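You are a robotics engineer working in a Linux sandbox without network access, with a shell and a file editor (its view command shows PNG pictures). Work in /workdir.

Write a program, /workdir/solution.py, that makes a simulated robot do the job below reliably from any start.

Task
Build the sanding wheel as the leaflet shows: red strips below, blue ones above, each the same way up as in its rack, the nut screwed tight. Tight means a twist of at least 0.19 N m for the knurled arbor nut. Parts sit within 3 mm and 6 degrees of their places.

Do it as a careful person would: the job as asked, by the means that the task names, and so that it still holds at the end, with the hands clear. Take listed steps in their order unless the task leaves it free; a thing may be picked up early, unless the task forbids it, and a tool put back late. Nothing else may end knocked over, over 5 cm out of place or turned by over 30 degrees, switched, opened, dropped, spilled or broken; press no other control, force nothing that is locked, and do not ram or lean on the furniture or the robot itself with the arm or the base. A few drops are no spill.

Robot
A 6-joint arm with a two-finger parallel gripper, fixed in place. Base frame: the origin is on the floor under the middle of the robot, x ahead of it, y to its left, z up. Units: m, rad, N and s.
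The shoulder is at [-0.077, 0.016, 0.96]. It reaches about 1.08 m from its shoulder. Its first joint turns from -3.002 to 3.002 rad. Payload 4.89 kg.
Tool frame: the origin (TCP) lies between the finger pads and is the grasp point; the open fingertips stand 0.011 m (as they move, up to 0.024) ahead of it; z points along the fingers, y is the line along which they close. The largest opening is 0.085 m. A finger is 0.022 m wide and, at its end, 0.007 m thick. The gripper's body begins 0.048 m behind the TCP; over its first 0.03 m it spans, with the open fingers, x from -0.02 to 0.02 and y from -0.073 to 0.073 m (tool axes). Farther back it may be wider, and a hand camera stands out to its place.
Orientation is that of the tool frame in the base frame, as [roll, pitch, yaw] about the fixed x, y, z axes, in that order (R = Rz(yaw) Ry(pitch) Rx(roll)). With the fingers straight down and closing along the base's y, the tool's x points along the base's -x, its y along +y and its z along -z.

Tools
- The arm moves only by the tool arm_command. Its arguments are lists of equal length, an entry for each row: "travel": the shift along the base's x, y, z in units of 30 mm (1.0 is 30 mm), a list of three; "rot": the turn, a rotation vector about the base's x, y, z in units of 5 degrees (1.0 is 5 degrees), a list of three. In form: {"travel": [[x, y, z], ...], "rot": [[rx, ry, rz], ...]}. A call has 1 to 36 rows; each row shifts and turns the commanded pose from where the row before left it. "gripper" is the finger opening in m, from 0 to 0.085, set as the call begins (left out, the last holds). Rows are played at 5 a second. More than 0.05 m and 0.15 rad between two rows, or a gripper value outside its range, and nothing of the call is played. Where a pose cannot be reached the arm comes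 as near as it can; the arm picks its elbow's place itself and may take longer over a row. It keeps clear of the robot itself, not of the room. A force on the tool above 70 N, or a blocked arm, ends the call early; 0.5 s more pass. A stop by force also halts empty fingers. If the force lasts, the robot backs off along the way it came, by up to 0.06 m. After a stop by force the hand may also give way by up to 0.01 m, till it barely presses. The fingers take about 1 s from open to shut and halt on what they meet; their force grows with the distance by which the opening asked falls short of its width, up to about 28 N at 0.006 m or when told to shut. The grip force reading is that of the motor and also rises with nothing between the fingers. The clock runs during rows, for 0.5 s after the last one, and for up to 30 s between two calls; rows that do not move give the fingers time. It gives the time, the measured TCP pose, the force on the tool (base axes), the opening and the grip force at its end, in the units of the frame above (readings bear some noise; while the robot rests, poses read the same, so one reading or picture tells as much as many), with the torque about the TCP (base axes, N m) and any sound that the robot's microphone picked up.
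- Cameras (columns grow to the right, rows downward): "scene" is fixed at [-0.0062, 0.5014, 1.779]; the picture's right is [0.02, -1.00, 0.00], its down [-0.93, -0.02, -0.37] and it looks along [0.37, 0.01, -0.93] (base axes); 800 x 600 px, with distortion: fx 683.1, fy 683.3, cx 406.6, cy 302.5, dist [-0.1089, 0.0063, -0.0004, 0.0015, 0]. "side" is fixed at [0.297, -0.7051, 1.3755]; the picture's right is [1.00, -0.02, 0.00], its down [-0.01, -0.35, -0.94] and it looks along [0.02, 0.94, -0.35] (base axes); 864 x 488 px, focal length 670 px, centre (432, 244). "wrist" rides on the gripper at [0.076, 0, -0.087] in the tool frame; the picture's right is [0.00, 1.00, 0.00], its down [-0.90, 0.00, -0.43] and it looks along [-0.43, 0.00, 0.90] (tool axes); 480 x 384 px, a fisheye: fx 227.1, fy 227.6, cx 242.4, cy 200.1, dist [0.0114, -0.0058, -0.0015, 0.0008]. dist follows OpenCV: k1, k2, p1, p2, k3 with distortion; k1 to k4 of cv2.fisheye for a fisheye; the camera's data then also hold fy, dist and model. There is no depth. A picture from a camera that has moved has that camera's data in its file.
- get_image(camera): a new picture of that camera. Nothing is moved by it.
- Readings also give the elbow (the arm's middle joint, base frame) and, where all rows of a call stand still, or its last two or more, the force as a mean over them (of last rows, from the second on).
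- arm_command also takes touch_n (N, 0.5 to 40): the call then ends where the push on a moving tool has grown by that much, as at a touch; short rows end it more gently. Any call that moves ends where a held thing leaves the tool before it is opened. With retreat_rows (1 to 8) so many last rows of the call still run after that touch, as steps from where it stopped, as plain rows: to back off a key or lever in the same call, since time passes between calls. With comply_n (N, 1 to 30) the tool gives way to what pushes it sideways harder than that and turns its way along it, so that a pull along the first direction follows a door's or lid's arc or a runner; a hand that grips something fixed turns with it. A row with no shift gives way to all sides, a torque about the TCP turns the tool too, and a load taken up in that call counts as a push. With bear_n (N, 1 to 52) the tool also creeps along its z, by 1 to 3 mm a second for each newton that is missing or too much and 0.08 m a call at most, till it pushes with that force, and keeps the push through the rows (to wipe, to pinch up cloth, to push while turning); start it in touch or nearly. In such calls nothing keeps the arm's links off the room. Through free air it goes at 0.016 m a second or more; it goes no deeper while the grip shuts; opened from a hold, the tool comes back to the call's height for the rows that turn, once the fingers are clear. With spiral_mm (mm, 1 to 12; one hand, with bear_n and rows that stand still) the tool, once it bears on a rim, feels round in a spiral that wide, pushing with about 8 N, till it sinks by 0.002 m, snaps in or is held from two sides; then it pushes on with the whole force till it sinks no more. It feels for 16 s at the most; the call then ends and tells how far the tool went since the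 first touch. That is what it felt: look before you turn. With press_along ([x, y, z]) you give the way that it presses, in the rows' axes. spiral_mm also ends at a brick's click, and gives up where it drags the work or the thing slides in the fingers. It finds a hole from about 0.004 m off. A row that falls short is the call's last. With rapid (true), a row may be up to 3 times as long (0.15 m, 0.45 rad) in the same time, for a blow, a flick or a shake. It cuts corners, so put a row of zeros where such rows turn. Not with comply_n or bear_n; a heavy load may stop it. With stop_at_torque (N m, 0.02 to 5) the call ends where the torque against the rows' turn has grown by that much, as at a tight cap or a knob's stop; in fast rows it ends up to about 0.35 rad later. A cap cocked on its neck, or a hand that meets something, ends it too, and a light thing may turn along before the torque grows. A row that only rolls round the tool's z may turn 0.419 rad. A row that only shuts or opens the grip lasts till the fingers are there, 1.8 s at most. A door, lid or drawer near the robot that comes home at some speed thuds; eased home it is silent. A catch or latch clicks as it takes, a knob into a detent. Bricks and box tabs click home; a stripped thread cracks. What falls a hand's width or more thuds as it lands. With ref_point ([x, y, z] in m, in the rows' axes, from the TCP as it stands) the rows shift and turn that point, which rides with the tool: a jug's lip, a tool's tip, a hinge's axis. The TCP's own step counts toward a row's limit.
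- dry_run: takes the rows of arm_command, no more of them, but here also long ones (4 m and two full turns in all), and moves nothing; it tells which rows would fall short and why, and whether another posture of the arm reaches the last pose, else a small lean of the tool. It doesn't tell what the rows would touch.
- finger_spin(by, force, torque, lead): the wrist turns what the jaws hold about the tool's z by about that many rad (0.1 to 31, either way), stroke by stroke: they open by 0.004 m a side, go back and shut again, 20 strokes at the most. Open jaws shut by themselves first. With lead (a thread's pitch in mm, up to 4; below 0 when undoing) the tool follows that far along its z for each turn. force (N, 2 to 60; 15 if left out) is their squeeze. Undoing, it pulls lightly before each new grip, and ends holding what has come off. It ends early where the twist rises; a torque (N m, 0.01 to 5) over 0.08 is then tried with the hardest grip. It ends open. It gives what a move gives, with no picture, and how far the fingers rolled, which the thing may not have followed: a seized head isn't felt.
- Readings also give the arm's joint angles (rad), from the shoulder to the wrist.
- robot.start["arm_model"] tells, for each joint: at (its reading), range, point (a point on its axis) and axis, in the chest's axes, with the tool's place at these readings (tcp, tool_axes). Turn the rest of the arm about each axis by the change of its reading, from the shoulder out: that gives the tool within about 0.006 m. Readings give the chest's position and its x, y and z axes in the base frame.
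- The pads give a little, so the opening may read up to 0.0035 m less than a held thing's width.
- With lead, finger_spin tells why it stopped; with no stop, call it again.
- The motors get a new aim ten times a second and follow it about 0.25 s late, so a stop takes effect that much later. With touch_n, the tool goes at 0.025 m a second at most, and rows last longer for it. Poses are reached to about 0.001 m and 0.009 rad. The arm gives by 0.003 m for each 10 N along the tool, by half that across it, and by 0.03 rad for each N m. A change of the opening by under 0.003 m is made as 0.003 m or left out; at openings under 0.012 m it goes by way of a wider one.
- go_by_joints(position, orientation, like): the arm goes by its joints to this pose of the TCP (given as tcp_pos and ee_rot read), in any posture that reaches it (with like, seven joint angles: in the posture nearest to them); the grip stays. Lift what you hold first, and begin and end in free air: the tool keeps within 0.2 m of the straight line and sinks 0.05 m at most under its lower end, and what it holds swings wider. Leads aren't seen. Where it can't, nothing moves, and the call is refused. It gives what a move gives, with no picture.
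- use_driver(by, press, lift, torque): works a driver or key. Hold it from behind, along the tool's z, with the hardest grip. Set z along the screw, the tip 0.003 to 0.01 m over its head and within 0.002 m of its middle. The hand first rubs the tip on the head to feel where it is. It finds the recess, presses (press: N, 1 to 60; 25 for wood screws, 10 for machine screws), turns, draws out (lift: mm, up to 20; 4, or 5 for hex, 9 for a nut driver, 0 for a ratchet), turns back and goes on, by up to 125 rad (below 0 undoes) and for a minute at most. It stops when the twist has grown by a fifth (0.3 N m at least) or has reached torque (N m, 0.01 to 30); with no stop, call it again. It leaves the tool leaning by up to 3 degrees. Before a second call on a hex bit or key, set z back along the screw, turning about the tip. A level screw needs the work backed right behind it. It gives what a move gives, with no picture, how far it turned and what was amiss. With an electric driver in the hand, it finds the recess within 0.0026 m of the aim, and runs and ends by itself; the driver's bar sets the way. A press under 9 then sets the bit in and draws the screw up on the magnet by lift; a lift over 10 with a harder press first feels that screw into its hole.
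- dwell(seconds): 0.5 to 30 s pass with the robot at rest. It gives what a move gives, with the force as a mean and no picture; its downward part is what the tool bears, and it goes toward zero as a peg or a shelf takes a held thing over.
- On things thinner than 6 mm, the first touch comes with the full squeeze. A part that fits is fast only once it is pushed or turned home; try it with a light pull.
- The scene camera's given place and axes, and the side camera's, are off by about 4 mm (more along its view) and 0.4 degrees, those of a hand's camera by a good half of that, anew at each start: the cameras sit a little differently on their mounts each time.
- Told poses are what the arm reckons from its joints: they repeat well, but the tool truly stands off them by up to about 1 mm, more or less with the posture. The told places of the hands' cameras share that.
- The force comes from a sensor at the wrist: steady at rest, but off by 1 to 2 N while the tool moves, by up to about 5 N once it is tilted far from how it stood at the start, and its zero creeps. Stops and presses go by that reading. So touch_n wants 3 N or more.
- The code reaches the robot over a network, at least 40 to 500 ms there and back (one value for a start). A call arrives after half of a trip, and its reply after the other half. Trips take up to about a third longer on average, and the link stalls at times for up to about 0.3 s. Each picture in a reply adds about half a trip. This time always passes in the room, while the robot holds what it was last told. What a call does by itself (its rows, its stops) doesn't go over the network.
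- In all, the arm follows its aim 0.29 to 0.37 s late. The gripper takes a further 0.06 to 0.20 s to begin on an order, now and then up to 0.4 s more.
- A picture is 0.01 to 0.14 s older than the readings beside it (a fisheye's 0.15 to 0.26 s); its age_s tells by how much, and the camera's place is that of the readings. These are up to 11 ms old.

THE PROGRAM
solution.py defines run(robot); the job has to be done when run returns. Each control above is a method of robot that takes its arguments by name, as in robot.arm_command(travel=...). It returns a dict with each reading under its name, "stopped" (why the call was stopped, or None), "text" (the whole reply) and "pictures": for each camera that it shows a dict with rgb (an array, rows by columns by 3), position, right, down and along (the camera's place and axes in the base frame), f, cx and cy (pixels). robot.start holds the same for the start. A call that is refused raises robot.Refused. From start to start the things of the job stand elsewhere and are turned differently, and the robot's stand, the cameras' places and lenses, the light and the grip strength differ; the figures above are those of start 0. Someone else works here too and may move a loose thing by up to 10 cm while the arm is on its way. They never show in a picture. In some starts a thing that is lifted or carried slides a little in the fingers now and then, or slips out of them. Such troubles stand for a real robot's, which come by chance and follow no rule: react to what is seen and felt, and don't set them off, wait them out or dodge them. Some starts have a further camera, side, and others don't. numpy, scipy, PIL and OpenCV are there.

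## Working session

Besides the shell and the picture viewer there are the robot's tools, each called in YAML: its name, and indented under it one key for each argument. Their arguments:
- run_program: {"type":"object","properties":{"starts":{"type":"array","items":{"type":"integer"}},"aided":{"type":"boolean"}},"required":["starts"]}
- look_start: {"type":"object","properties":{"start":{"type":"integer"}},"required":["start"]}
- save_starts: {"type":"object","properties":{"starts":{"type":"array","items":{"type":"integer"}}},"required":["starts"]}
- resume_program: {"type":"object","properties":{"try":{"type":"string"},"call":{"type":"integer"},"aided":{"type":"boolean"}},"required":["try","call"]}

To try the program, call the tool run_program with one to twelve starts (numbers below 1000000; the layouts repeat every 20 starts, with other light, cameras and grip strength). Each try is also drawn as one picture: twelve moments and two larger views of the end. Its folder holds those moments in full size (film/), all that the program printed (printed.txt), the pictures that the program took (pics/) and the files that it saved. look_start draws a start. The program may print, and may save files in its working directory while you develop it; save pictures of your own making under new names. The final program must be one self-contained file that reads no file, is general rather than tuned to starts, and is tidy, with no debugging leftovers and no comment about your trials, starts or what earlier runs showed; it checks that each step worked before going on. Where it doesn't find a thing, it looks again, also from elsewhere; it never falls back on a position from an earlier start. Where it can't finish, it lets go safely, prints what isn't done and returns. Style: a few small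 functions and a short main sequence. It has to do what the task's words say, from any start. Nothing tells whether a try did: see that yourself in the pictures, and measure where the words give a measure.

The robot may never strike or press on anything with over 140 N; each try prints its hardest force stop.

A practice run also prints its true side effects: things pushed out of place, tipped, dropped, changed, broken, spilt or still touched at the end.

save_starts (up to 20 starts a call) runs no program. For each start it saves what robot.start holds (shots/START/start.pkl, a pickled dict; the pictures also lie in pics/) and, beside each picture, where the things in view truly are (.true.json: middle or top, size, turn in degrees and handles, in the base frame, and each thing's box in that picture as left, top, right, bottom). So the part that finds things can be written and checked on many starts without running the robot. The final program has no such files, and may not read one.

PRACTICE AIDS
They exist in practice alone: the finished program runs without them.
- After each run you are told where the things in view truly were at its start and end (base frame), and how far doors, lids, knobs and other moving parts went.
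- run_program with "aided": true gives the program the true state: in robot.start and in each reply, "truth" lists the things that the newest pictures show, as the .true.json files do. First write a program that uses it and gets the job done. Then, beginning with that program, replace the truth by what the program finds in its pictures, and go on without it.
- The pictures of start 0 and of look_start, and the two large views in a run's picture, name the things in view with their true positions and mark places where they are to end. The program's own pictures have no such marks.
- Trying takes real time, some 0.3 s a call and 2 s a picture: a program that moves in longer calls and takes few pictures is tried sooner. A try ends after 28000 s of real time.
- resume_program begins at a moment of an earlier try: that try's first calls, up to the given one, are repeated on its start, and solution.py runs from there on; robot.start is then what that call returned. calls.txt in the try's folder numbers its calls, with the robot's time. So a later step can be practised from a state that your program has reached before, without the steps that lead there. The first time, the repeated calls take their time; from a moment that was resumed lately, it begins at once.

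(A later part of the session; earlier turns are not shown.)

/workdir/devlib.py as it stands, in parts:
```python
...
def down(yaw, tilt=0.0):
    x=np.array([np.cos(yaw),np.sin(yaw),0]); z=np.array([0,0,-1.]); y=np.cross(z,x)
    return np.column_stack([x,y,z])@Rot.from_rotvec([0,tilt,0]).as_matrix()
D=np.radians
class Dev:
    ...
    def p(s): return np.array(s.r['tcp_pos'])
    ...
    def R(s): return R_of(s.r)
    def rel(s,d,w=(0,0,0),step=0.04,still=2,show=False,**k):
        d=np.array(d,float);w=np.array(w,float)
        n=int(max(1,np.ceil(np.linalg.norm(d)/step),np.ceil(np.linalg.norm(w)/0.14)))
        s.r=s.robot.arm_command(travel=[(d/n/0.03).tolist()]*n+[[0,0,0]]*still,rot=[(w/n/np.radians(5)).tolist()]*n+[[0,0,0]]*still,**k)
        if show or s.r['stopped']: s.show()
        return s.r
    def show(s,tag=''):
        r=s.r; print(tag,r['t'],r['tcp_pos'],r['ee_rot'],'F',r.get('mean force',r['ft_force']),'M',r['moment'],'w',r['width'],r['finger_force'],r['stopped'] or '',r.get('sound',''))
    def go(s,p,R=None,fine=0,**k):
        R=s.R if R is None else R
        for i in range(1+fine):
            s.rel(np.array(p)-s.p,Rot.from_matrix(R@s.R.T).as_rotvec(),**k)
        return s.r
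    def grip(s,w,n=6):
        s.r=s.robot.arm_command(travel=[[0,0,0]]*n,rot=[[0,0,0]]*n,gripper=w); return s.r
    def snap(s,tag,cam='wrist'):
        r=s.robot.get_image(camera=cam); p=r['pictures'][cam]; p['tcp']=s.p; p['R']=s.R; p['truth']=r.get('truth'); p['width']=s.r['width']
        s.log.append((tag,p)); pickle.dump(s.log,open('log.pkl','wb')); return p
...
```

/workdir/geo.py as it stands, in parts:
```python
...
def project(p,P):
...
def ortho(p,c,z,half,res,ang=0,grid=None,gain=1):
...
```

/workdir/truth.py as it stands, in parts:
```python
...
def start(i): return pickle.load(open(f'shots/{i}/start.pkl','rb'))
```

run_program:
  starts: [0]
  aided: true

```text
start 0: the program ran to its end; ended at 103 s after 73 calls; force stops 0; side effects: none; picture: runs/004_start0/film.png
truly, at the start (base frame, m): flange disc middle [0.249, 0.616, 0.744], turned 27.0 degrees; flange disc middle [0.318, 0.532, 0.744], turned 100.0 degrees; flange disc middle [0.37, 0.449, 0.744], turned -15.0 degrees; slotted hub middle [0.112, 0.631, 0.758], turned -23.0 degrees; long sanding strip middle [0.276, 0.728, 0.763], turned 45.0 degrees; long sanding strip middle [0.303, 0.702, 0.763], turned 45.0 degrees; long sanding strip middle [0.33, 0.675, 0.763], turned 45.0 degrees; long sanding strip middle [0.356, 0.648, 0.763], turned 45.0 degrees; long sanding strip middle [0.383, 0.621, 0.763], turned 45.0 degrees; long sanding strip middle [0.41, 0.594, 0.763], turned 45.0 degrees; slotted hub middle [0.462, 0.24, 0.758], turned -13.0 degrees; short sanding strip middle [0.521, 0.459, 0.763], turned 43.0 degrees; short sanding strip middle [0.547, 0.431, 0.763], turned 43.0 degrees; short sanding strip middle [0.573, 0.404, 0.763], turned 43.0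 degrees; short sanding strip middle [0.599, 0.376, 0.763], turned 43.0 degrees; short sanding strip middle [0.625, 0.349, 0.763], turned 43.0 degrees
truly, at the end (base frame, m): flange disc middle [0.249, 0.616, 0.744], turned 27.0 degrees; flange disc middle [0.318, 0.532, 0.744], turned 100.0 degrees; flange disc middle [0.37, 0.449, 0.744], turned -15.0 degrees; slotted hub middle [0.112, 0.631, 0.758], turned -23.0 degrees; long sanding strip middle [0.276, 0.728, 0.763], turned 45.0 degrees; long sanding strip middle [0.303, 0.702, 0.763], turned 45.0 degrees; long sanding strip middle [0.33, 0.675, 0.763], turned 45.0 degrees; long sanding strip middle [0.356, 0.648, 0.763], turned 45.0 degrees; long sanding strip middle [0.383, 0.621, 0.763], turned 45.0 degrees; long sanding strip middle [0.41, 0.594, 0.763], turned 45.0 degrees; slotted hub middle [0.462, 0.24, 0.758], turned -13.0 degrees; short sanding strip middle [0.521, 0.459, 0.763], turned 43.0 degrees; short sanding strip middle [0.547, 0.431, 0.763], turned 43.0 degrees; short sanding strip middle [0.573, 0.404, 0.763], turned 43.0 degrees; short sanding strip middle [0.599, 0.376, 0.763], turned 43.0 degrees; short sanding strip middle [0.625, 0.349, 0.763], turned 43.0 degrees
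, -2.353] F [-1.68, 0.49, 0.63] M [-0.09, -0.21, 0.0] w 0.0853 0.1  
(-0.0003, 0, 0) 60.5 [0.4011, 0.4504, 1.0005] [3.14, 0.0, -2.353] F [-0.96, 0.09, 0.69] M [0.0, -0.08, -0.01] w 0.0853 0.0  
(-0.0003, 0, 0) 61.8 [0.4011, 0.4504, 1.0005] [3.14, 0.0, -2.353] F [-0.95, 0.07, 0.74] M [-0.02, -0.1, -0.01] w 0.0853 0.0  
(-0.0003, 0, 0) 63.1 [0.4011, 0.4504, 1.0005] [3.14, 0.0, -2.353] F [-0.91, 0.08, 0.75] M [-0.01, -0.1, 0.0] w 0.0853 0.0  
(-0.0003, 0, 0) 64.5 [0.4001, 0.4503, 1.0006] [3.14, 0.0, -2.353] F [-1.0, -0.02, 0.26] M [0.0, -0.15, 0.01] w 0.0853 0.0  
(0, 0.0005, 0) 65.8 [0.4001, 0.4503, 1.0006] [3.14, 0.0, -2.353] F [-1.0, -0.07, 0.18] M [0.0, -0.11, 0.0] w 0.0853 0.1  
(0, 0.0005, 0) 67.1 [0.4001, 0.4515, 1.0004] [3.14, 0.0, -2.353] F [-1.04, -0.28, 0.35] M [0.04, -0.14, 0.0] w 0.0853 0.1  
(0, 0.0005, 0) 68.4 [0.4001, 0.4515, 1.0004] [3.14, 0.0, -2.353] F [-1.0, -0.32, 0.4] M [0.03, -0.11, 0.0] w 0.0853 0.1  
(0, -0.0005, 0) 69.8 [0.4001, 0.4515, 1.0004] [3.14, 0.0, -2.353] F [-0.99, -0.27, 0.39] M [0.01, -0.14, 0.01] w 0.0853 0.0  
(0, -0.0005, 0) 71.1 [0.4001, 0.4503, 1.0006] [3.14, 0.0, -2.353] F [-0.47, 0.23, 0.22] M [-0.04, -0.05, 0.0] w 0.0853 0.1  
(0, -0.0005, 0) 72.4 [0.4001, 0.4503, 1.0005] [3.14, 0.0, -2.353] F [-0.42, 0.33, 0.17] M [-0.05, -0.03, 0.0] w 0.0853 0.0  
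(0, -0.0005, 0) 73.8 [0.4, 0.4494, 1.0007] [3.14, 0.0, -2.353] F [-0.28, 0.24, -0.24] M [-0.03, -0.03, 0.0] w 0.0853 0.0  
(0, 0, -0.0005) 75.1 [0.4, 0.4494, 0.9995] [3.14, 0.0, -2.353] F [-0.88, -0.07, 0.04] M [0.02, -0.11, 0.01] w 0.0853 0.0  
(0, 0, -0.0005) 76.4 [0.4, 0.4494, 0.9995] [3.14, 0.0, -2.353] F [-0.93, -0.09, 0.09] M [-0.01, -0.12, 0.0] w 0.0853 0.1  
(0, 0, -0.0005) 77.8 [0.4, 0.4495, 0.9983] [3.14, 0.0, -2.353] F [-0.76, -0.05, 0.34] M [-0.01, -0.11, 0.01] w 0.0853 0.1  
(0, 0, 0) 79.1 [0.4, 0.4495, 0.9983] [3.14, 0.0, -2.353] F [-0.74, -0.03, 0.37] M [0.02, -0.09, 0.01] w 0.0853 0.1  
(0, 0, 0) 80.4 [0.4, 0.4495, 0.9983] [3.14, 0.0, -2.353] F [-0.76, -0.05, 0.41] M [-0.01, -0.11, 0.01] w 0.0853 0.0  
 89.3 [0.336, 0.6809, 0.7877] [3.14, -0.001, -2.353] F [-1.02, 1.05, 0.78] M [-0.15, -0.11, 0.0] w 0.0236 0.0  
closed 91.8 [0.3359, 0.6809, 0.7877] [3.14, -0.001, -2.353] F [-1.06, 1.06, 0.83] M [-0.15, -0.13, 0.01] w 0.0081 27.8  
 94.6 [0.3368, 0.6805, 0.8478] [3.14, -0.001, -2.353] F [-1.33, 0.55, 0.22] M [-0.1, -0.17, -0.01] w 0.0081 27.9  
 98.8 [0.3365, 0.6809, 0.788] [3.14, -0.001, -2.353] F [-0.17, 0.7, 0.18] M [-0.11, 0.01, 0.01] w 0.0081 28.0
```

```bash
cd /workdir; head -12 runs/004_start0/printed.txt | cut -c1-100; python3 -c "
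import pickle,cv2,numpy as np
from geo import *
L=pickle.load(open('runs/004_start0/log.pkl','rb')); P=dict(L); print([t for t,_ in L])
r=[ortho(P[k],[0.112,0.631],0.776,0.033,0.0001,0,0.005,gain=2.5) for k in ('hub1','hub2','hub3')]
cv2.imwrite('v/a.png',np.hstack(r))
up=lambda im,f: cv2.resize(im[:,:,::-1],None,fx=f,fy=f,interpolation=cv2.INTER_CUBIC)
ims=[up(p['rgb'][130:260,195:290],3.4) for t,p in L if t.startswith('arb') and t!='arbtop']
ims=ims[:3]+ims[5:]+[up(P['arbtop']['rgb'][35:165,195:290],3.4)]
cv2.imwrite('v/b.png',np.hstack(ims))
cv2.imwrite('v/c.png',np.vstack([np.hstack([up(P[k]['rgb'][100:384,100:380],2) for k in ('at','closed','lifted')])]))
"
```

```text
[0.112, 0.631, 0.758]
small moves
 52.5 [0.4012, 0.4504, 1.0004] [3.14, 0.0, -2.353] F [-1.09, 0.22, -0.2] M [-0.05, -0.12, -0.01] w 0
(0.0003, 0, 0) 53.8 [0.4012, 0.4505, 1.0004] [3.14, 0.0, -2.353] F [-1.0, 0.31, -0.17] M [-0.04, -0.
(0.0003, 0, 0) 55.1 [0.4012, 0.4505, 1.0004] [3.14, 0.0, -2.353] F [-1.0, 0.33, -0.24] M [-0.05, -0.
(0.0003, 0, 0) 56.5 [0.4012, 0.4505, 1.0004] [3.14, 0.0, -2.353] F [-0.98, 0.36, -0.22] M [-0.04, -0
(0.0003, 0, 0) 57.8 [0.4022, 0.4504, 1.0006] [3.14, 0.0, -2.353] F [-1.68, 0.48, 0.58] M [-0.08, -0.
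(-0.0003, 0, 0) 59.1 [0.4022, 0.4504, 1.0006] [3.14, 0.0, -2.353] F [-1.68, 0.49, 0.63] M [-0.09, -0
(-0.0003, 0, 0) 60.5 [0.4011, 0.4504, 1.0005] [3.14, 0.0, -2.353] F [-0.96, 0.09, 0.69] M [0.0, -0.0
(-0.0003, 0, 0) 61.8 [0.4011, 0.4504, 1.0005] [3.14, 0.0, -2.353] F [-0.95, 0.07, 0.74] M [-0.02, -0
(-0.0003, 0, 0) 63.1 [0.4011, 0.4504, 1.0005] [3.14, 0.0, -2.353] F [-0.91, 0.08, 0.75] M [-0.01, -0
(-0.0003, 0, 0) 64.5 [0.4001, 0.4503, 1.0006] [3.14, 0.0, -2.353] F [-1.0, -0.02, 0.26] M [0.0, -0.1
['gs', 'gc', 'x', 'hub1', 'hub2', 'hub3', 'arb225', 'arb165', 'arb105', 'arb165', 'arb225', 'arb285', 'arb345', 'arbtop', 'pre', 'at', 'closed', 'closed_s', 'lifted', 'lifted_s', 'lifted_c']
```

View /workdir/v/a.png

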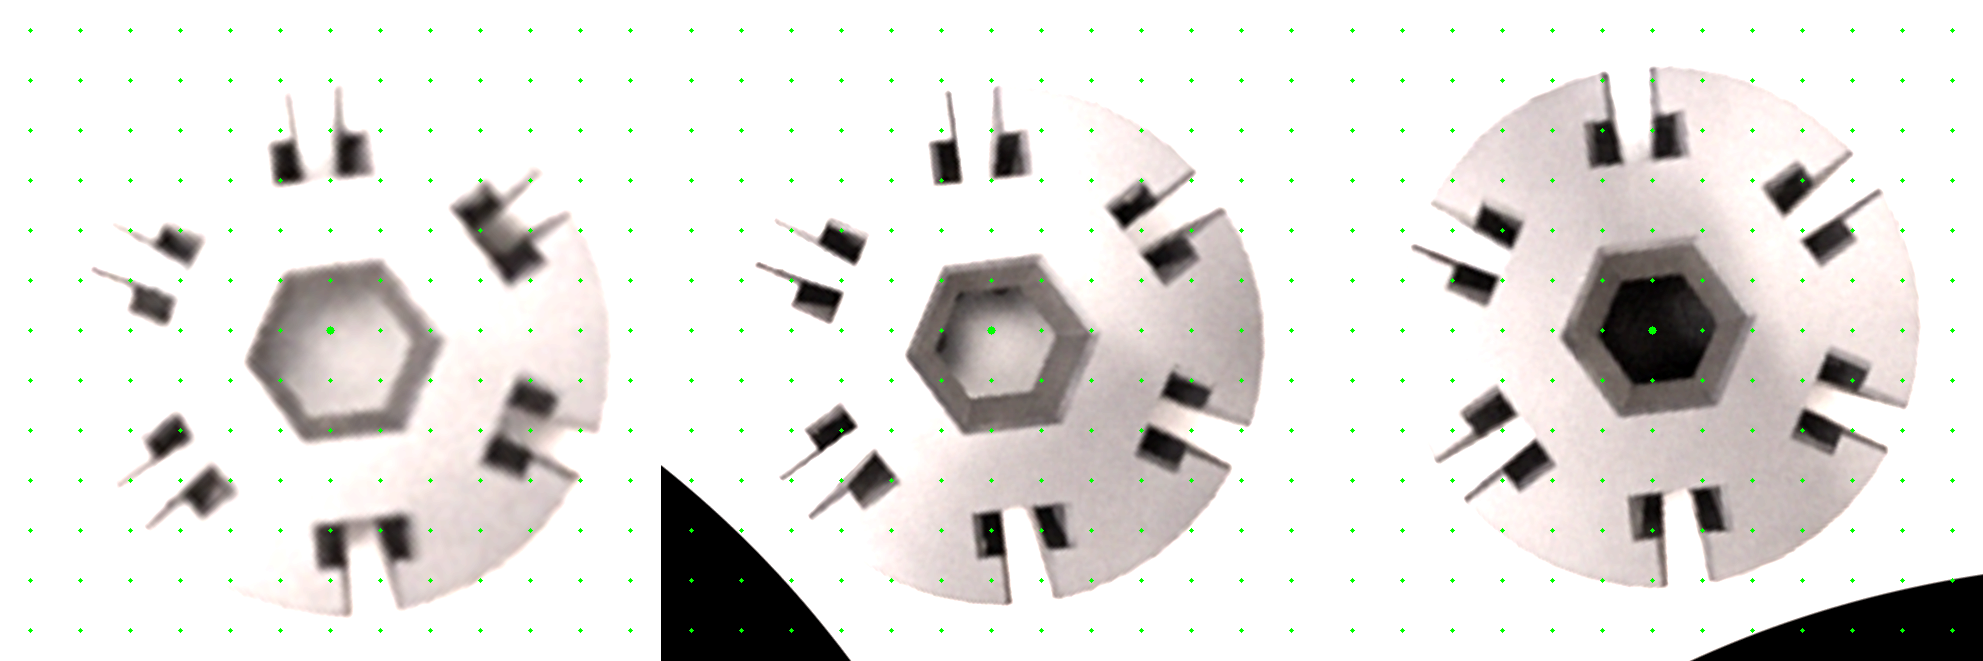

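View /workdir/v/b.png

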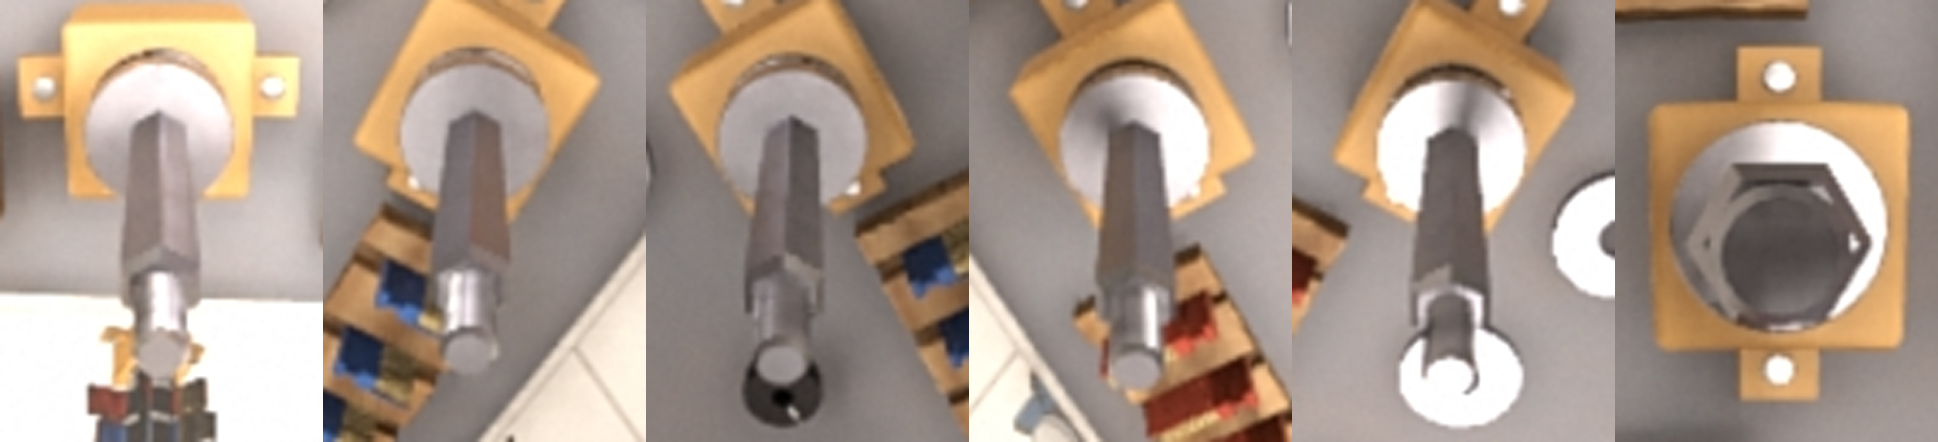

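View /workdir/v/c.png

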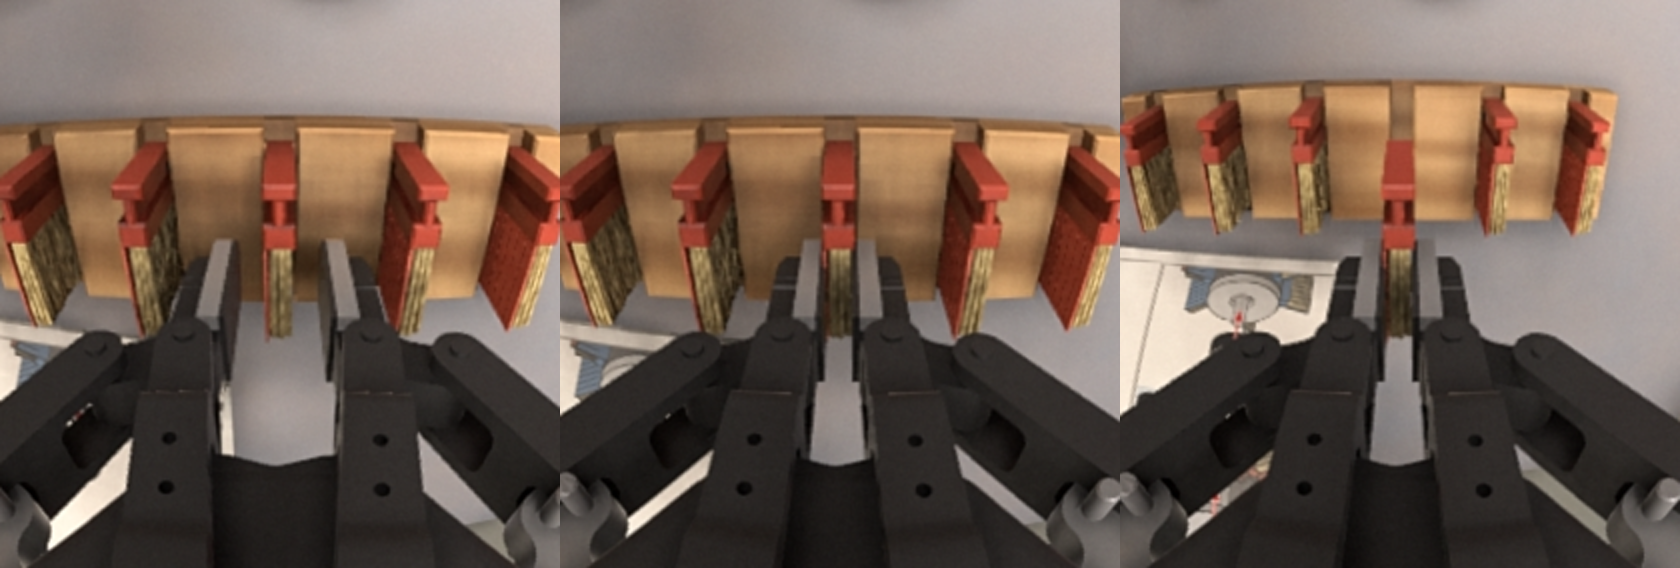

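```bash
cd /workdir; cat >> geo.py <<'E'
def planeview(p,o,ex,ey,xr,yr,res,grid=0.02,gain=1):
    gx=np.arange(xr[0],xr[1],res);gy=np.arange(yr[0],yr[1],res)
    u,v=np.meshgrid(gx,gy)
    P=np.array(o)+u[...,None]*np.array(ex)+v[...,None]*np.array(ey)
    m=project(p,P).astype(np.float32)
    im=cv2.remap(np.ascontiguousarray(p['rgb'][:,:,::-1]),m[...,0],m[...,1],cv2.INTER_CUBIC)
    im=(255*np.clip(im/255.*gain,0,1)**(0.6 if gain>1 else 1)).astype(np.uint8)
    for g in np.arange(np.ceil(xr[0]/grid),xr[1]/grid)*grid:
        for h in np.arange(np.ceil(yr[0]/grid),yr[1]/grid)*grid:
            cv2.circle(im,(int(round((g-xr[0])/res)),int(round((h-yr[0])/res))),2 if abs(g)+abs(h)>1e-9 else 5,(0,255,0),-1)
    return im
E
cat > exp.py <<'E'
def run(robot):
    a=Dev(robot); c=robot.start['pictures']['side']['position']
    P=np.array([0.45,-0.15,1.2])
    a.go([0.45,0.2,1.2],down(D(180))); a.go(P,down(D(180)))
    a.snap('x','side'); a.grip(0.0); a.snap('xc','side')
    a.go(P,down(D(270))); a.snap('yc','side'); a.grip(0.056); a.snap('y56','side');a.grip(0.085); a.snap('y','side')
    a.go(P,down(D(90))); a.snap('yb','side')
    a.go([0.45,0.2,1.2],down(D(225)))
    a.go([0.40,0.45,1.0],down(D(225)))
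    rng=np.random.default_rng(0)
    cmd=np.zeros(3); yaw=0
    a.rel([0,0,-0.01],step=0.005); p0=a.p; c0=a.snap('s'); y0=np.arctan2(*c0['right'][1::-1])
    for i in range(12):
        d=rng.normal(size=3)*[0.001,0.001,0]; w=rng.normal()*0.006
        cmd+=d; yaw+=w
        step=[0.005,0.0025,0.001][i//4]; n=int(0.01/step)
        tr=[(d+[0,0,0.01])/0.03]+[np.array([0,0,-step])/0.03]*n+[np.zeros(3)]*2
        ro=[[0,0,w/D(5)]]+[[0,0,0]]*(n+2)
        a.r=robot.arm_command(travel=np.array(tr).tolist(),rot=ro)
        print(step,np.round((a.p-p0-cmd)*1000,2),round(yaw,4),a.r['ee_rot'])
    for i in range(8):
        d=rng.normal(size=3)*[0.03,0.03,0]; w=rng.normal()*0.5
        cmd+=d; yaw+=w
        a.rel(d+[0,0,0.01],[0,0,w],still=0); a.rel([0,0,-0.01],step=0.005)
        print(np.round((a.p-p0-cmd)*1000,2),round(yaw+D(225)-3*np.pi/2*0-2*np.pi,4),a.r['ee_rot'])
E
cat devlib.py exp.py > solution.py
```

```text
(no output)
```

run_program:
  starts: [0]
  aided: true

```text
start 0: the program ran to its end; ended at 73 s after 45 calls; force stops 0; side effects: none; picture: runs/005_start0/film.png
truly, at the start (base frame, m): flange disc middle [0.249, 0.616, 0.744], turned 27.0 degrees; flange disc middle [0.318, 0.532, 0.744], turned 100.0 degrees; flange disc middle [0.37, 0.449, 0.744], turned -15.0 degrees; slotted hub middle [0.112, 0.631, 0.758], turned -23.0 degrees; long sanding strip middle [0.276, 0.728, 0.763], turned 45.0 degrees; long sanding strip middle [0.303, 0.702, 0.763], turned 45.0 degrees; long sanding strip middle [0.33, 0.675, 0.763], turned 45.0 degrees; long sanding strip middle [0.356, 0.648, 0.763], turned 45.0 degrees; long sanding strip middle [0.383, 0.621, 0.763], turned 45.0 degrees; long sanding strip middle [0.41,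 0.594, 0.763], turned 45.0 degrees; slotted hub middle [0.462, 0.24, 0.758], turned -13.0 degrees; short sanding strip middle [0.521, 0.459, 0.763], turned 43.0 degrees; short sanding strip middle [0.547, 0.431, 0.763], turned 43.0 degrees; short sanding strip middle [0.573, 0.404, 0.763], turned 43.0 degrees; short sanding strip middle [0.599, 0.376, 0.763], turned 43.0 degrees; short sanding strip middle [0.625, 0.349, 0.763], turned 43.0 degrees
truly, at the end (base frame, m): flange disc middle [0.249, 0.616, 0.744], turned 27.0 degrees; flange disc middle [0.318, 0.532, 0.744], turned 100.0 degrees; flange disc middle [0.37, 0.449, 0.744], turned -15.0 degrees; slotted hub middle [0.112, 0.631, 0.758], turned -23.0 degrees; long sanding strip middle [0.276, 0.728, 0.763], turned 45.0 degrees; long sanding strip middle [0.303, 0.702, 0.763], turned 45.0 degrees; long sanding strip middle [0.33, 0.675, 0.763], turned 45.0 degrees; long sanding strip middle [0.356, 0.648, 0.763], turned 45.0 degrees; long sanding strip middle [0.383, 0.621, 0.763], turned 45.0 degrees; long sanding strip middle [0.41, 0.594, 0.763], turned 45.0 degrees; slotted hub middle [0.462, 0.24, 0.758], turned -13.0 degrees; short sanding strip middle [0.521, 0.459, 0.763], turned 43.0 degrees; short sanding strip middle [0.547, 0.431, 0.763], turned 43.0 degrees; short sanding strip middle [0.573, 0.404, 0.763], turned 43.0 degrees; short sanding strip middle [0.599, 0.376, 0.763], turned 43.0 degrees; short sanding strip middle [0.625, 0.349, 0.763], turned 43.0 degrees
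0.005 [-0.33  0.03  0.1 ] 0.0006 [-3.142, 0.003, -2.36]
0.005 [ 0.11 -0.13  0.1 ] 0.0063 [3.14, 0.004, -2.351]
0.005 [0.11 0.34 0.1 ] 0.0066 [-3.142, 0.004, -2.351]
0.005 [0.04 0.15 0.3 ] 0.0022 [-3.142, 0.004, -2.351]
0.0025 [0.38 0.27 0.7 ] 0.0084 [-3.142, 0.004, -2.351]
0.0025 [0.21 0.1  0.5 ] 0.0105 [3.14, 0.004, -2.342]
0.0025 [ 0.51 -0.19  0.5 ] 0.005 [3.14, 0.003, -2.351]
0.0025 [0.37 0.29 0.5 ] 0.0037 [3.14, 0.003, -2.351]
0.001 [ 0.52 -0.25  0.  ] 0.0059 [3.14, 0.003, -2.351]
0.001 [-0.02  0.18 -0.1 ] 0.0148 [3.14, 0.004, -2.342]
0.001 [-0.06  0.17 -0.1 ] 0.0195 [3.14, 0.004, -2.334]
0.001 [-0.13  0.48  0.4 ] 0.0313 [3.14, 0.004, -2.325]
[0.12 0.23 0.2 ] -2.9291 [-3.14, 0.0, -2.927]
[0.36 0.23 0.5 ] -2.7315 [-3.138, -0.002, -2.733]
[-0.14  0.45  0.2 ] -3.0624 [-3.138, -0.002, -3.063]
[0.06 0.34 0.1 ] -3.3103 [-3.14, 0.0, 2.974]
[0.69 0.   0.1 ] -2.6501 [3.142, 0.0, -2.646]
[0.29 0.31 0.3 ] -2.3083 [3.139, 0.002, -2.307]
[ 0.57  0.34 -0.1 ] -2.9685 [3.138, 0.002, -2.967]
[-0.59  0.19  0.3 ] -1.9673 [3.141, 0.0, -1.969]
```

```bash
cd /workdir; python3 -c "
import pickle,cv2,numpy as np
from geo import *
L=pickle.load(open('runs/005_start0/log.pkl','rb')); P=dict(L); print([t for t,_ in L])
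o=[]
for k,ax in (('x',0),('xc',0),('y',1),('yc',1)):
    p=P[k]; ex=p['R'][:,ax]; ex=ex*np.sign(ex[0]); print(k,ex@p['R'])
    o.append(planeview(p,p['tcp'],ex,p['R'][:,2],(-0.125,0.115),(-0.30,0.04),0.0005,gain=1.3))
cv2.imwrite('v/a.png',np.hstack(o))
"
```

```text
['x', 'xc', 'yc', 'y56', 'y', 'yb', 's']
x [-1.00000000e+00 -5.01066220e-20 -1.70324989e-23]
xc [-1.00000000e+00 -5.01066220e-20 -1.70324989e-23]
y [5.01066220e-20 1.00000000e+00 9.48828322e-20]
yc [5.01066220e-20 1.00000000e+00 9.48828322e-20]
```

View /workdir/v/a.png

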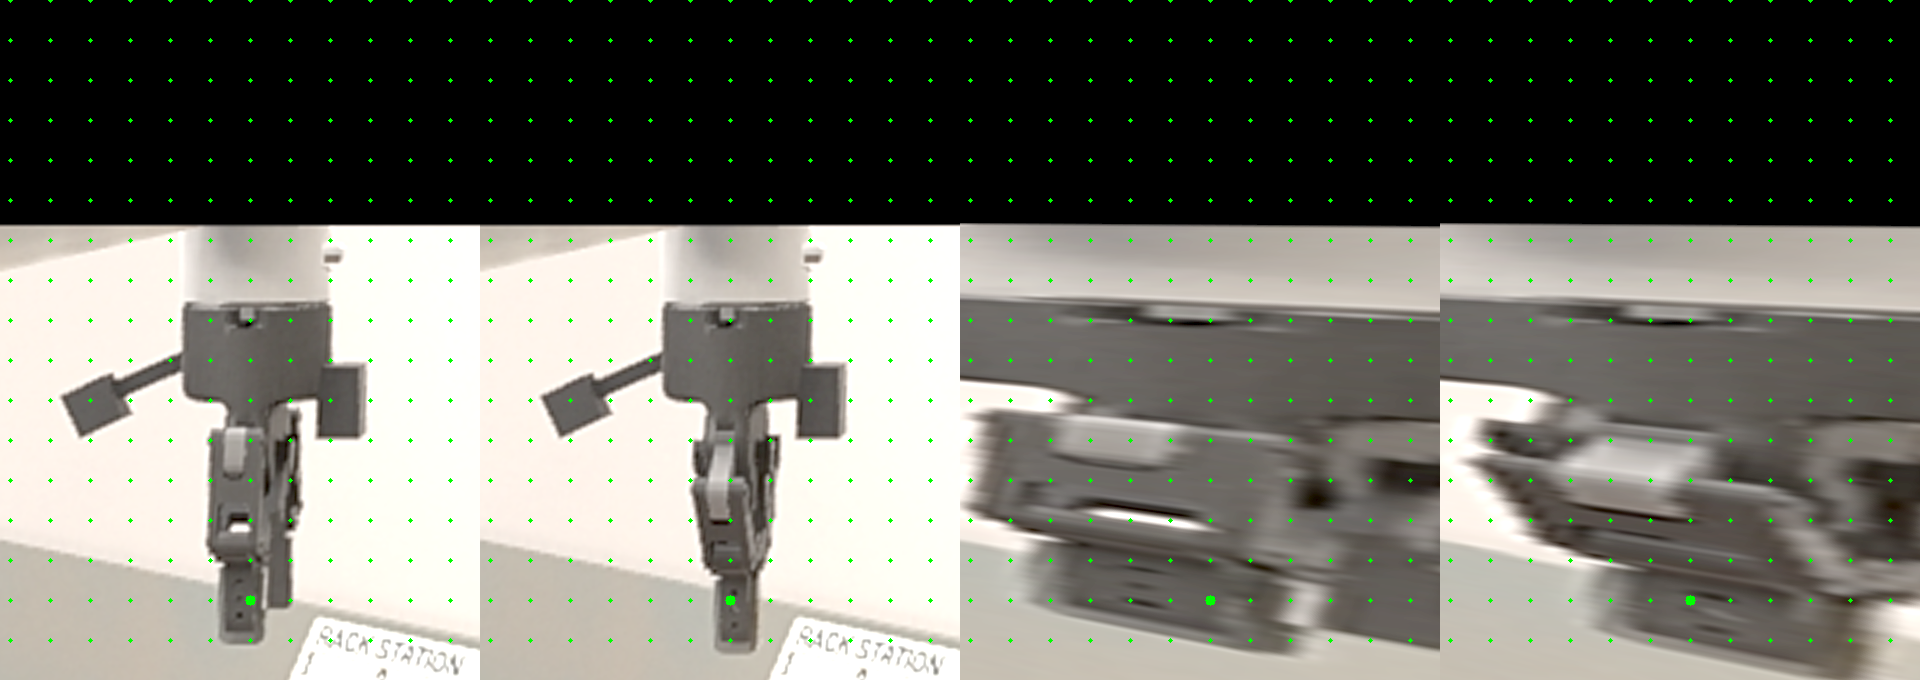

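```bash
cd /workdir; head -8 runs/005_start0/printed.txt | cut -c1-400; python3 -c "
import pickle,cv2,numpy as np
from geo import *
L=pickle.load(open('runs/005_start0/log.pkl','rb')); P=dict(L)
for t,p in L: print(t,p['tcp'],p['R'][:,0].round(2))
ims=[cv2.resize(P[k]['rgb'][:330,440:780,::-1],None,fx=1.3,fy=1.3) for k in ('x','yc','y','yb')]
cv2.imwrite('v/a.png',np.hstack(ims))
"
```

```text
0.005 [-0.33  0.03  0.1 ] 0.0006 [-3.142, 0.003, -2.36]
0.005 [ 0.11 -0.13  0.1 ] 0.0063 [3.14, 0.004, -2.351]
0.005 [0.11 0.34 0.1 ] 0.0066 [-3.142, 0.004, -2.351]
0.005 [0.04 0.15 0.3 ] 0.0022 [-3.142, 0.004, -2.351]
0.0025 [0.38 0.27 0.7 ] 0.0084 [-3.142, 0.004, -2.351]
0.0025 [0.21 0.1  0.5 ] 0.0105 [3.14, 0.004, -2.342]
0.0025 [ 0.51 -0.19  0.5 ] 0.005 [3.14, 0.003, -2.351]
0.0025 [0.37 0.29 0.5 ] 0.0037 [3.14, 0.003, -2.351]
x [0.12   0.392  1.1796] [-1.  0.  0.]
xc [0.12   0.392  1.1796] [-1.  0.  0.]
yc [0.1201 0.392  1.1796] [-1.  0.  0.]
y56 [0.12   0.392  1.1796] [-1.  0.  0.]
y [0.1201 0.392  1.1796] [-1.  0.  0.]
yb [0.1201 0.392  1.1796] [-1.  0.  0.]
s [0.4002 0.4492 0.9898] [-0.71 -0.7  -0.  ]
```

View /workdir/v/a.png

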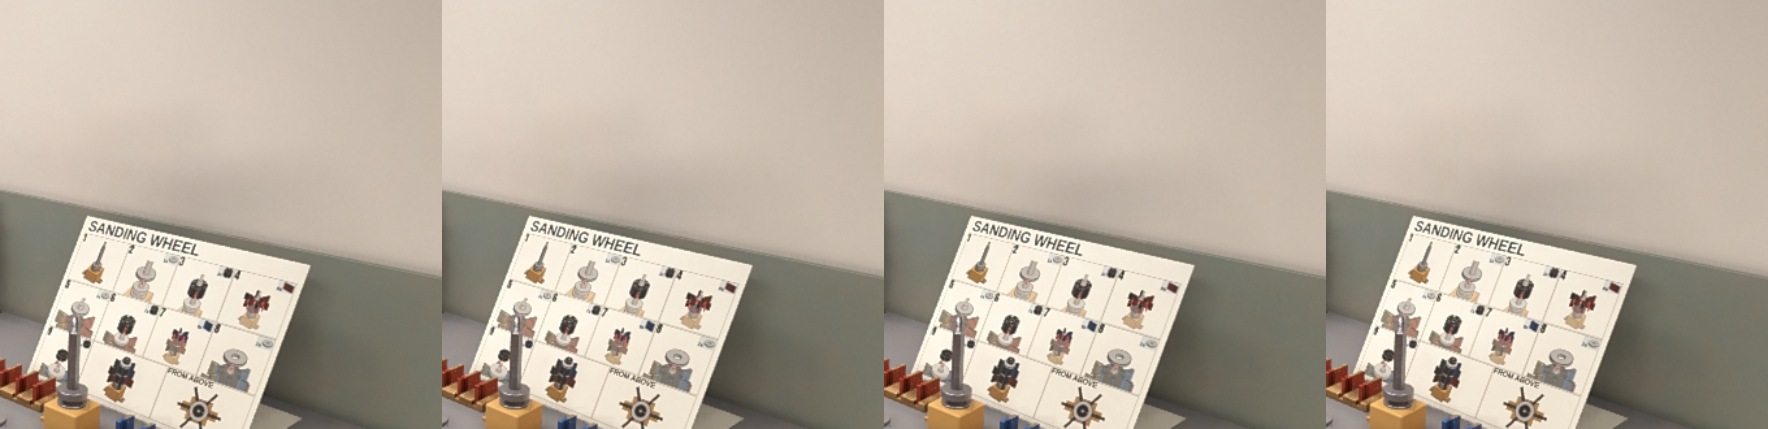

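```bash
cd /workdir; cat > exp.py <<'E'
def run(robot):
    a=Dev(robot)
    d=np.array([0.45,0.2,1.2])-a.p
    print(robot.dry_run(travel=[(d/14/0.03).tolist()]*14,rot=[[0,0,0]]*14))
    r=a.go([0.45,0.2,1.2],down(D(180))); print(r['text'])
    def dry(p,R):
        d=np.array(p)-a.p; w=Rot.from_matrix(R@a.R.T).as_rotvec()
        return robot.dry_run(travel=[(d/0.03).tolist()],rot=[(w/D(5)).tolist()])['text']
    a.go([0.40,0.45,1.1],down(D(225)))
    for r_ in (0.3,0.35,0.4,0.45,0.9,0.95):
      for z in (0.76,0.95,1.1):
        print(r_,z,dry([r_*0.7,r_*0.714,z],down(D(225)))[:150].replace('\n',' | '))
    a.go([0.6,0.2,1.15],down(D(180))); P=[0.55,-0.1,1.15]
    a.go(P,down(D(180))); a.show()
    a.snap('x','side')
    a.go(P,down(D(260))); a.show(); a.snap('y','side'); a.grip(0.056); a.snap('y56','side');a.grip(0.0); a.snap('yc','side')
E
cat devlib.py exp.py > solution.py
```

```text
(no output)
```

run_program:
  starts: [0]
  aided: true

```text
start 0: the program ran to its end; ended at 22 s after 30 calls; force stops 0; side effects: none; picture: runs/006_start0/film.png
truly, at the start (base frame, m): flange disc middle [0.249, 0.616, 0.744], turned 27.0 degrees; flange disc middle [0.318, 0.532, 0.744], turned 100.0 degrees; flange disc middle [0.37, 0.449, 0.744], turned -15.0 degrees; slotted hub middle [0.112, 0.631, 0.758], turned -23.0 degrees; long sanding strip middle [0.276, 0.728, 0.763], turned 45.0 degrees; long sanding strip middle [0.303, 0.702, 0.763], turned 45.0 degrees; long sanding strip middle [0.33, 0.675, 0.763], turned 45.0 degrees; long sanding strip middle [0.356, 0.648, 0.763], turned 45.0 degrees; long sanding strip middle [0.383, 0.621, 0.763], turned 45.0 degrees; long sanding strip middle [0.41, 0.594, 0.763], turned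 45.0 degrees; slotted hub middle [0.462, 0.24, 0.758], turned -13.0 degrees; short sanding strip middle [0.521, 0.459, 0.763], turned 43.0 degrees; short sanding strip middle [0.547, 0.431, 0.763], turned 43.0 degrees; short sanding strip middle [0.573, 0.404, 0.763], turned 43.0 degrees; short sanding strip middle [0.599, 0.376, 0.763], turned 43.0 degrees; short sanding strip middle [0.625, 0.349, 0.763], turned 43.0 degrees
truly, at the end (base frame, m): flange disc middle [0.249, 0.616, 0.744], turned 27.0 degrees; flange disc middle [0.318, 0.532, 0.744], turned 100.0 degrees; flange disc middle [0.37, 0.449, 0.744], turned -15.0 degrees; slotted hub middle [0.112, 0.631, 0.758], turned -23.0 degrees; long sanding strip middle [0.276, 0.728, 0.763], turned 45.0 degrees; long sanding strip middle [0.303, 0.702, 0.763], turned 45.0 degrees; long sanding strip middle [0.33, 0.675, 0.763], turned 45.0 degrees; long sanding strip middle [0.356, 0.648, 0.763], turned 45.0 degrees; long sanding strip middle [0.383, 0.621, 0.763], turned 45.0 degrees; long sanding strip middle [0.41, 0.594, 0.763], turned 45.0 degrees; slotted hub middle [0.462, 0.24, 0.758], turned -13.0 degrees; short sanding strip middle [0.521, 0.459, 0.763], turned 43.0 degrees; short sanding strip middle [0.547, 0.431, 0.763], turned 43.0 degrees; short sanding strip middle [0.573, 0.404, 0.763], turned 43.0 degrees; short sanding strip middle [0.599, 0.376, 0.763], turned 43.0 degrees; short sanding strip middle [0.625, 0.349, 0.763], turned 43.0 degrees
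_z': [0.746, 0.781]}, {'name': 'short sanding strip', 'centre': [0.547, 0.431, 0.763], 'size': [0.036, 0.008, 0.035], 'yaw': 43.0, 'tilt': 1, 'foot_top_z': [0.746, 0.781]}, {'name': 'short sanding strip', 'centre': [0.573, 0.404, 0.763], 'size': [0.036, 0.008, 0.035], 'yaw': 43.0, 'tilt': 1, 'foot_top_z': [0.746, 0.781]}, {'name': 'short sanding strip', 'centre': [0.599, 0.376, 0.763], 'size': [0.036, 0.008, 0.035], 'yaw': 43.0, 'tilt': 1, 'foot_top_z': [0.746, 0.781]}, {'name': 'short sanding strip', 'centre': [0.625, 0.349, 0.763], 'size': [0.036, 0.008, 0.035], 'yaw': 43.0, 'tilt': 1, 'foot_top_z': [0.746, 0.781]}], 'pictures': {}}
t: 1.9
tcp_pos: [0.1206, 0.3919, 1.1798]
ee_rot: [-3.141, -0.002, 3.141]
ft_force: [-1.1, 1.1, -0.5]
moment: [-0.15, -0.16, 0.0]
width: 0.0853
finger_force: 0.0
joint angles: [1.072, -0.274, 0.0, 1.71, 1.435, 1.569, 1.072]
elbow: [-0.0011, -0.0978, 1.3689]
out of reach, approached as far as the arm can: row 5 (row 5: the arm would meet the robot's body; short by 0.032 m and 0.0 rad)
joints allow a turn about the tool's z of: [1.92, -4.014]
chest position: [-0.0, -0.0001, 0.9601]
chest axes: [[1.0, -0.0001, 0.0], [0.0001, 1.0, 0.0], [0.0, 0.0, 1.0]]
0.3 0.76 would fall short: row 1 (row 1: the arm would meet the robot's body; short by 0.017 m and 0.0 rad; no clear posture reaches the last pose from here; i
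0.3 0.95 every row is in reach
0.3 1.1 every row is in reach
0.35 0.76 every row is in reach
0.35 0.95 every row is in reach
0.35 1.1 every row is in reach
0.4 0.76 every row is in reach
0.4 0.95 every row is in reach
0.4 1.1 every row is in reach
0.45 0.76 every row is in reach
0.45 0.95 every row is in reach
0.45 1.1 every row is in reach
0.9 0.76 every row is in reach
0.9 0.95 every row is in reach
0.9 1.1 would fall short: row 1 (row 1: joint 3 at its end (1 is at the shoulder); short by 0.024 m and 0.0 rad; no clear posture reaches the last pose from h
0.95 0.76 every row is in reach
0.95 0.95 would fall short: row 1 (row 1: joint 3 at its end (1 is at the shoulder); short by 0.017 m and 0.0 rad; no clear posture reaches the last pose from h
0.95 1.1 would fall short: row 1 (row 1: joint 3 at its end (1 is at the shoulder); short by 0.075 m and 0.0 rad; no clear posture reaches the last pose from h
 12.6 [0.5504, -0.0997, 1.1498] [-3.141, 0.0, 3.136] F [-1.56, -0.26, 0.46] M [-0.05, -0.14, 0.01] w 0.0853 0.2  
 16.1 [0.5505, -0.0998, 1.15] [3.14, 0.002, -1.745] F [-1.23, 0.44, 0.72] M [-0.05, -0.18, 0.0] w 0.0853 0.1
```

```bash
cd /workdir; head -24 runs/006_start0/printed.txt | cut -c1-600;  python3 -c "
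import pickle,cv2,numpy as np
from geo import *
L=pickle.load(open('runs/006_start0/log.pkl','rb')); P=dict(L); print([t for t,_ in L])
o=[]
for k,ax in (('x',0),('y',1),('y56',1),('yc',1)):
    p=P[k]; ex=p['R'][:,ax]; ex=ex*np.sign(ex[0]); print(k,ex@p['R'])
    o.append(planeview(p,p['tcp'],ex,p['R'][:,2],(-0.125,0.115),(-0.30,0.04),0.0005,gain=1.3))
cv2.imwrite('v/a.png',np.hstack(o))
"
```

```text
{'stopped': None, 'text': "would fall short: row 5, 6, 7, 8, 9, 10, 11, 12, 13, 14 (row 5: the arm would meet the robot's body; short by 0.032 m and 0.0 rad; another posture of the arm reaches the last pose)", 'would fall short': "row 5, 6, 7, 8, 9, 10, 11, 12, 13, 14 (row 5: the arm would meet the robot's body; short by 0.032 m and 0.0 rad; another posture of the arm reaches the last pose)", 'truth': [{'name': 'flange disc', 'centre': [0.249, 0.616, 0.744], 'size': [0.056, 0.056, 0.008], 'yaw': 27.0, 'tilt': 0, 'foot_top_z': [0.74, 0.748]}, {'name': 'flange disc', 'centre': [0.318, 0.532, 0.7
t: 1.9
tcp_pos: [0.1206, 0.3919, 1.1798]
ee_rot: [-3.141, -0.002, 3.141]
ft_force: [-1.1, 1.1, -0.5]
moment: [-0.15, -0.16, 0.0]
width: 0.0853
finger_force: 0.0
joint angles: [1.072, -0.274, 0.0, 1.71, 1.435, 1.569, 1.072]
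elbow: [-0.0011, -0.0978, 1.3689]
out of reach, approached as far as the arm can: row 5 (row 5: the arm would meet the robot's body; short by 0.032 m and 0.0 rad)
joints allow a turn about the tool's z of: [1.92, -4.014]
chest position: [-0.0, -0.0001, 0.9601]
chest axes: [[1.0, -0.0001, 0.0], [0.0001, 1.0, 0.0], [0.0, 0.0, 1.0]]
0.3 0.76 would fall short: row 1 (row 1: the arm would meet the robot's body; short by 0.017 m and 0.0 rad; no clear posture reaches the last pose from here; i
0.3 0.95 every row is in reach
0.3 1.1 every row is in reach
0.35 0.76 every row is in reach
0.35 0.95 every row is in reach
0.35 1.1 every row is in reach
0.4 0.76 every row is in reach
0.4 0.95 every row is in reach
0.4 1.1 every row is in reach
0.45 0.76 every row is in reach
['x', 'y', 'y56', 'yc']
x [-1.00000000e+00 -8.64259259e-19  3.61427160e-22]
y [-2.37407027e-17 -1.00000000e+00  8.67629124e-20]
y56 [-2.37407027e-17 -1.00000000e+00  8.67629124e-20]
yc [-2.37407027e-17 -1.00000000e+00  8.67629124e-20]
```

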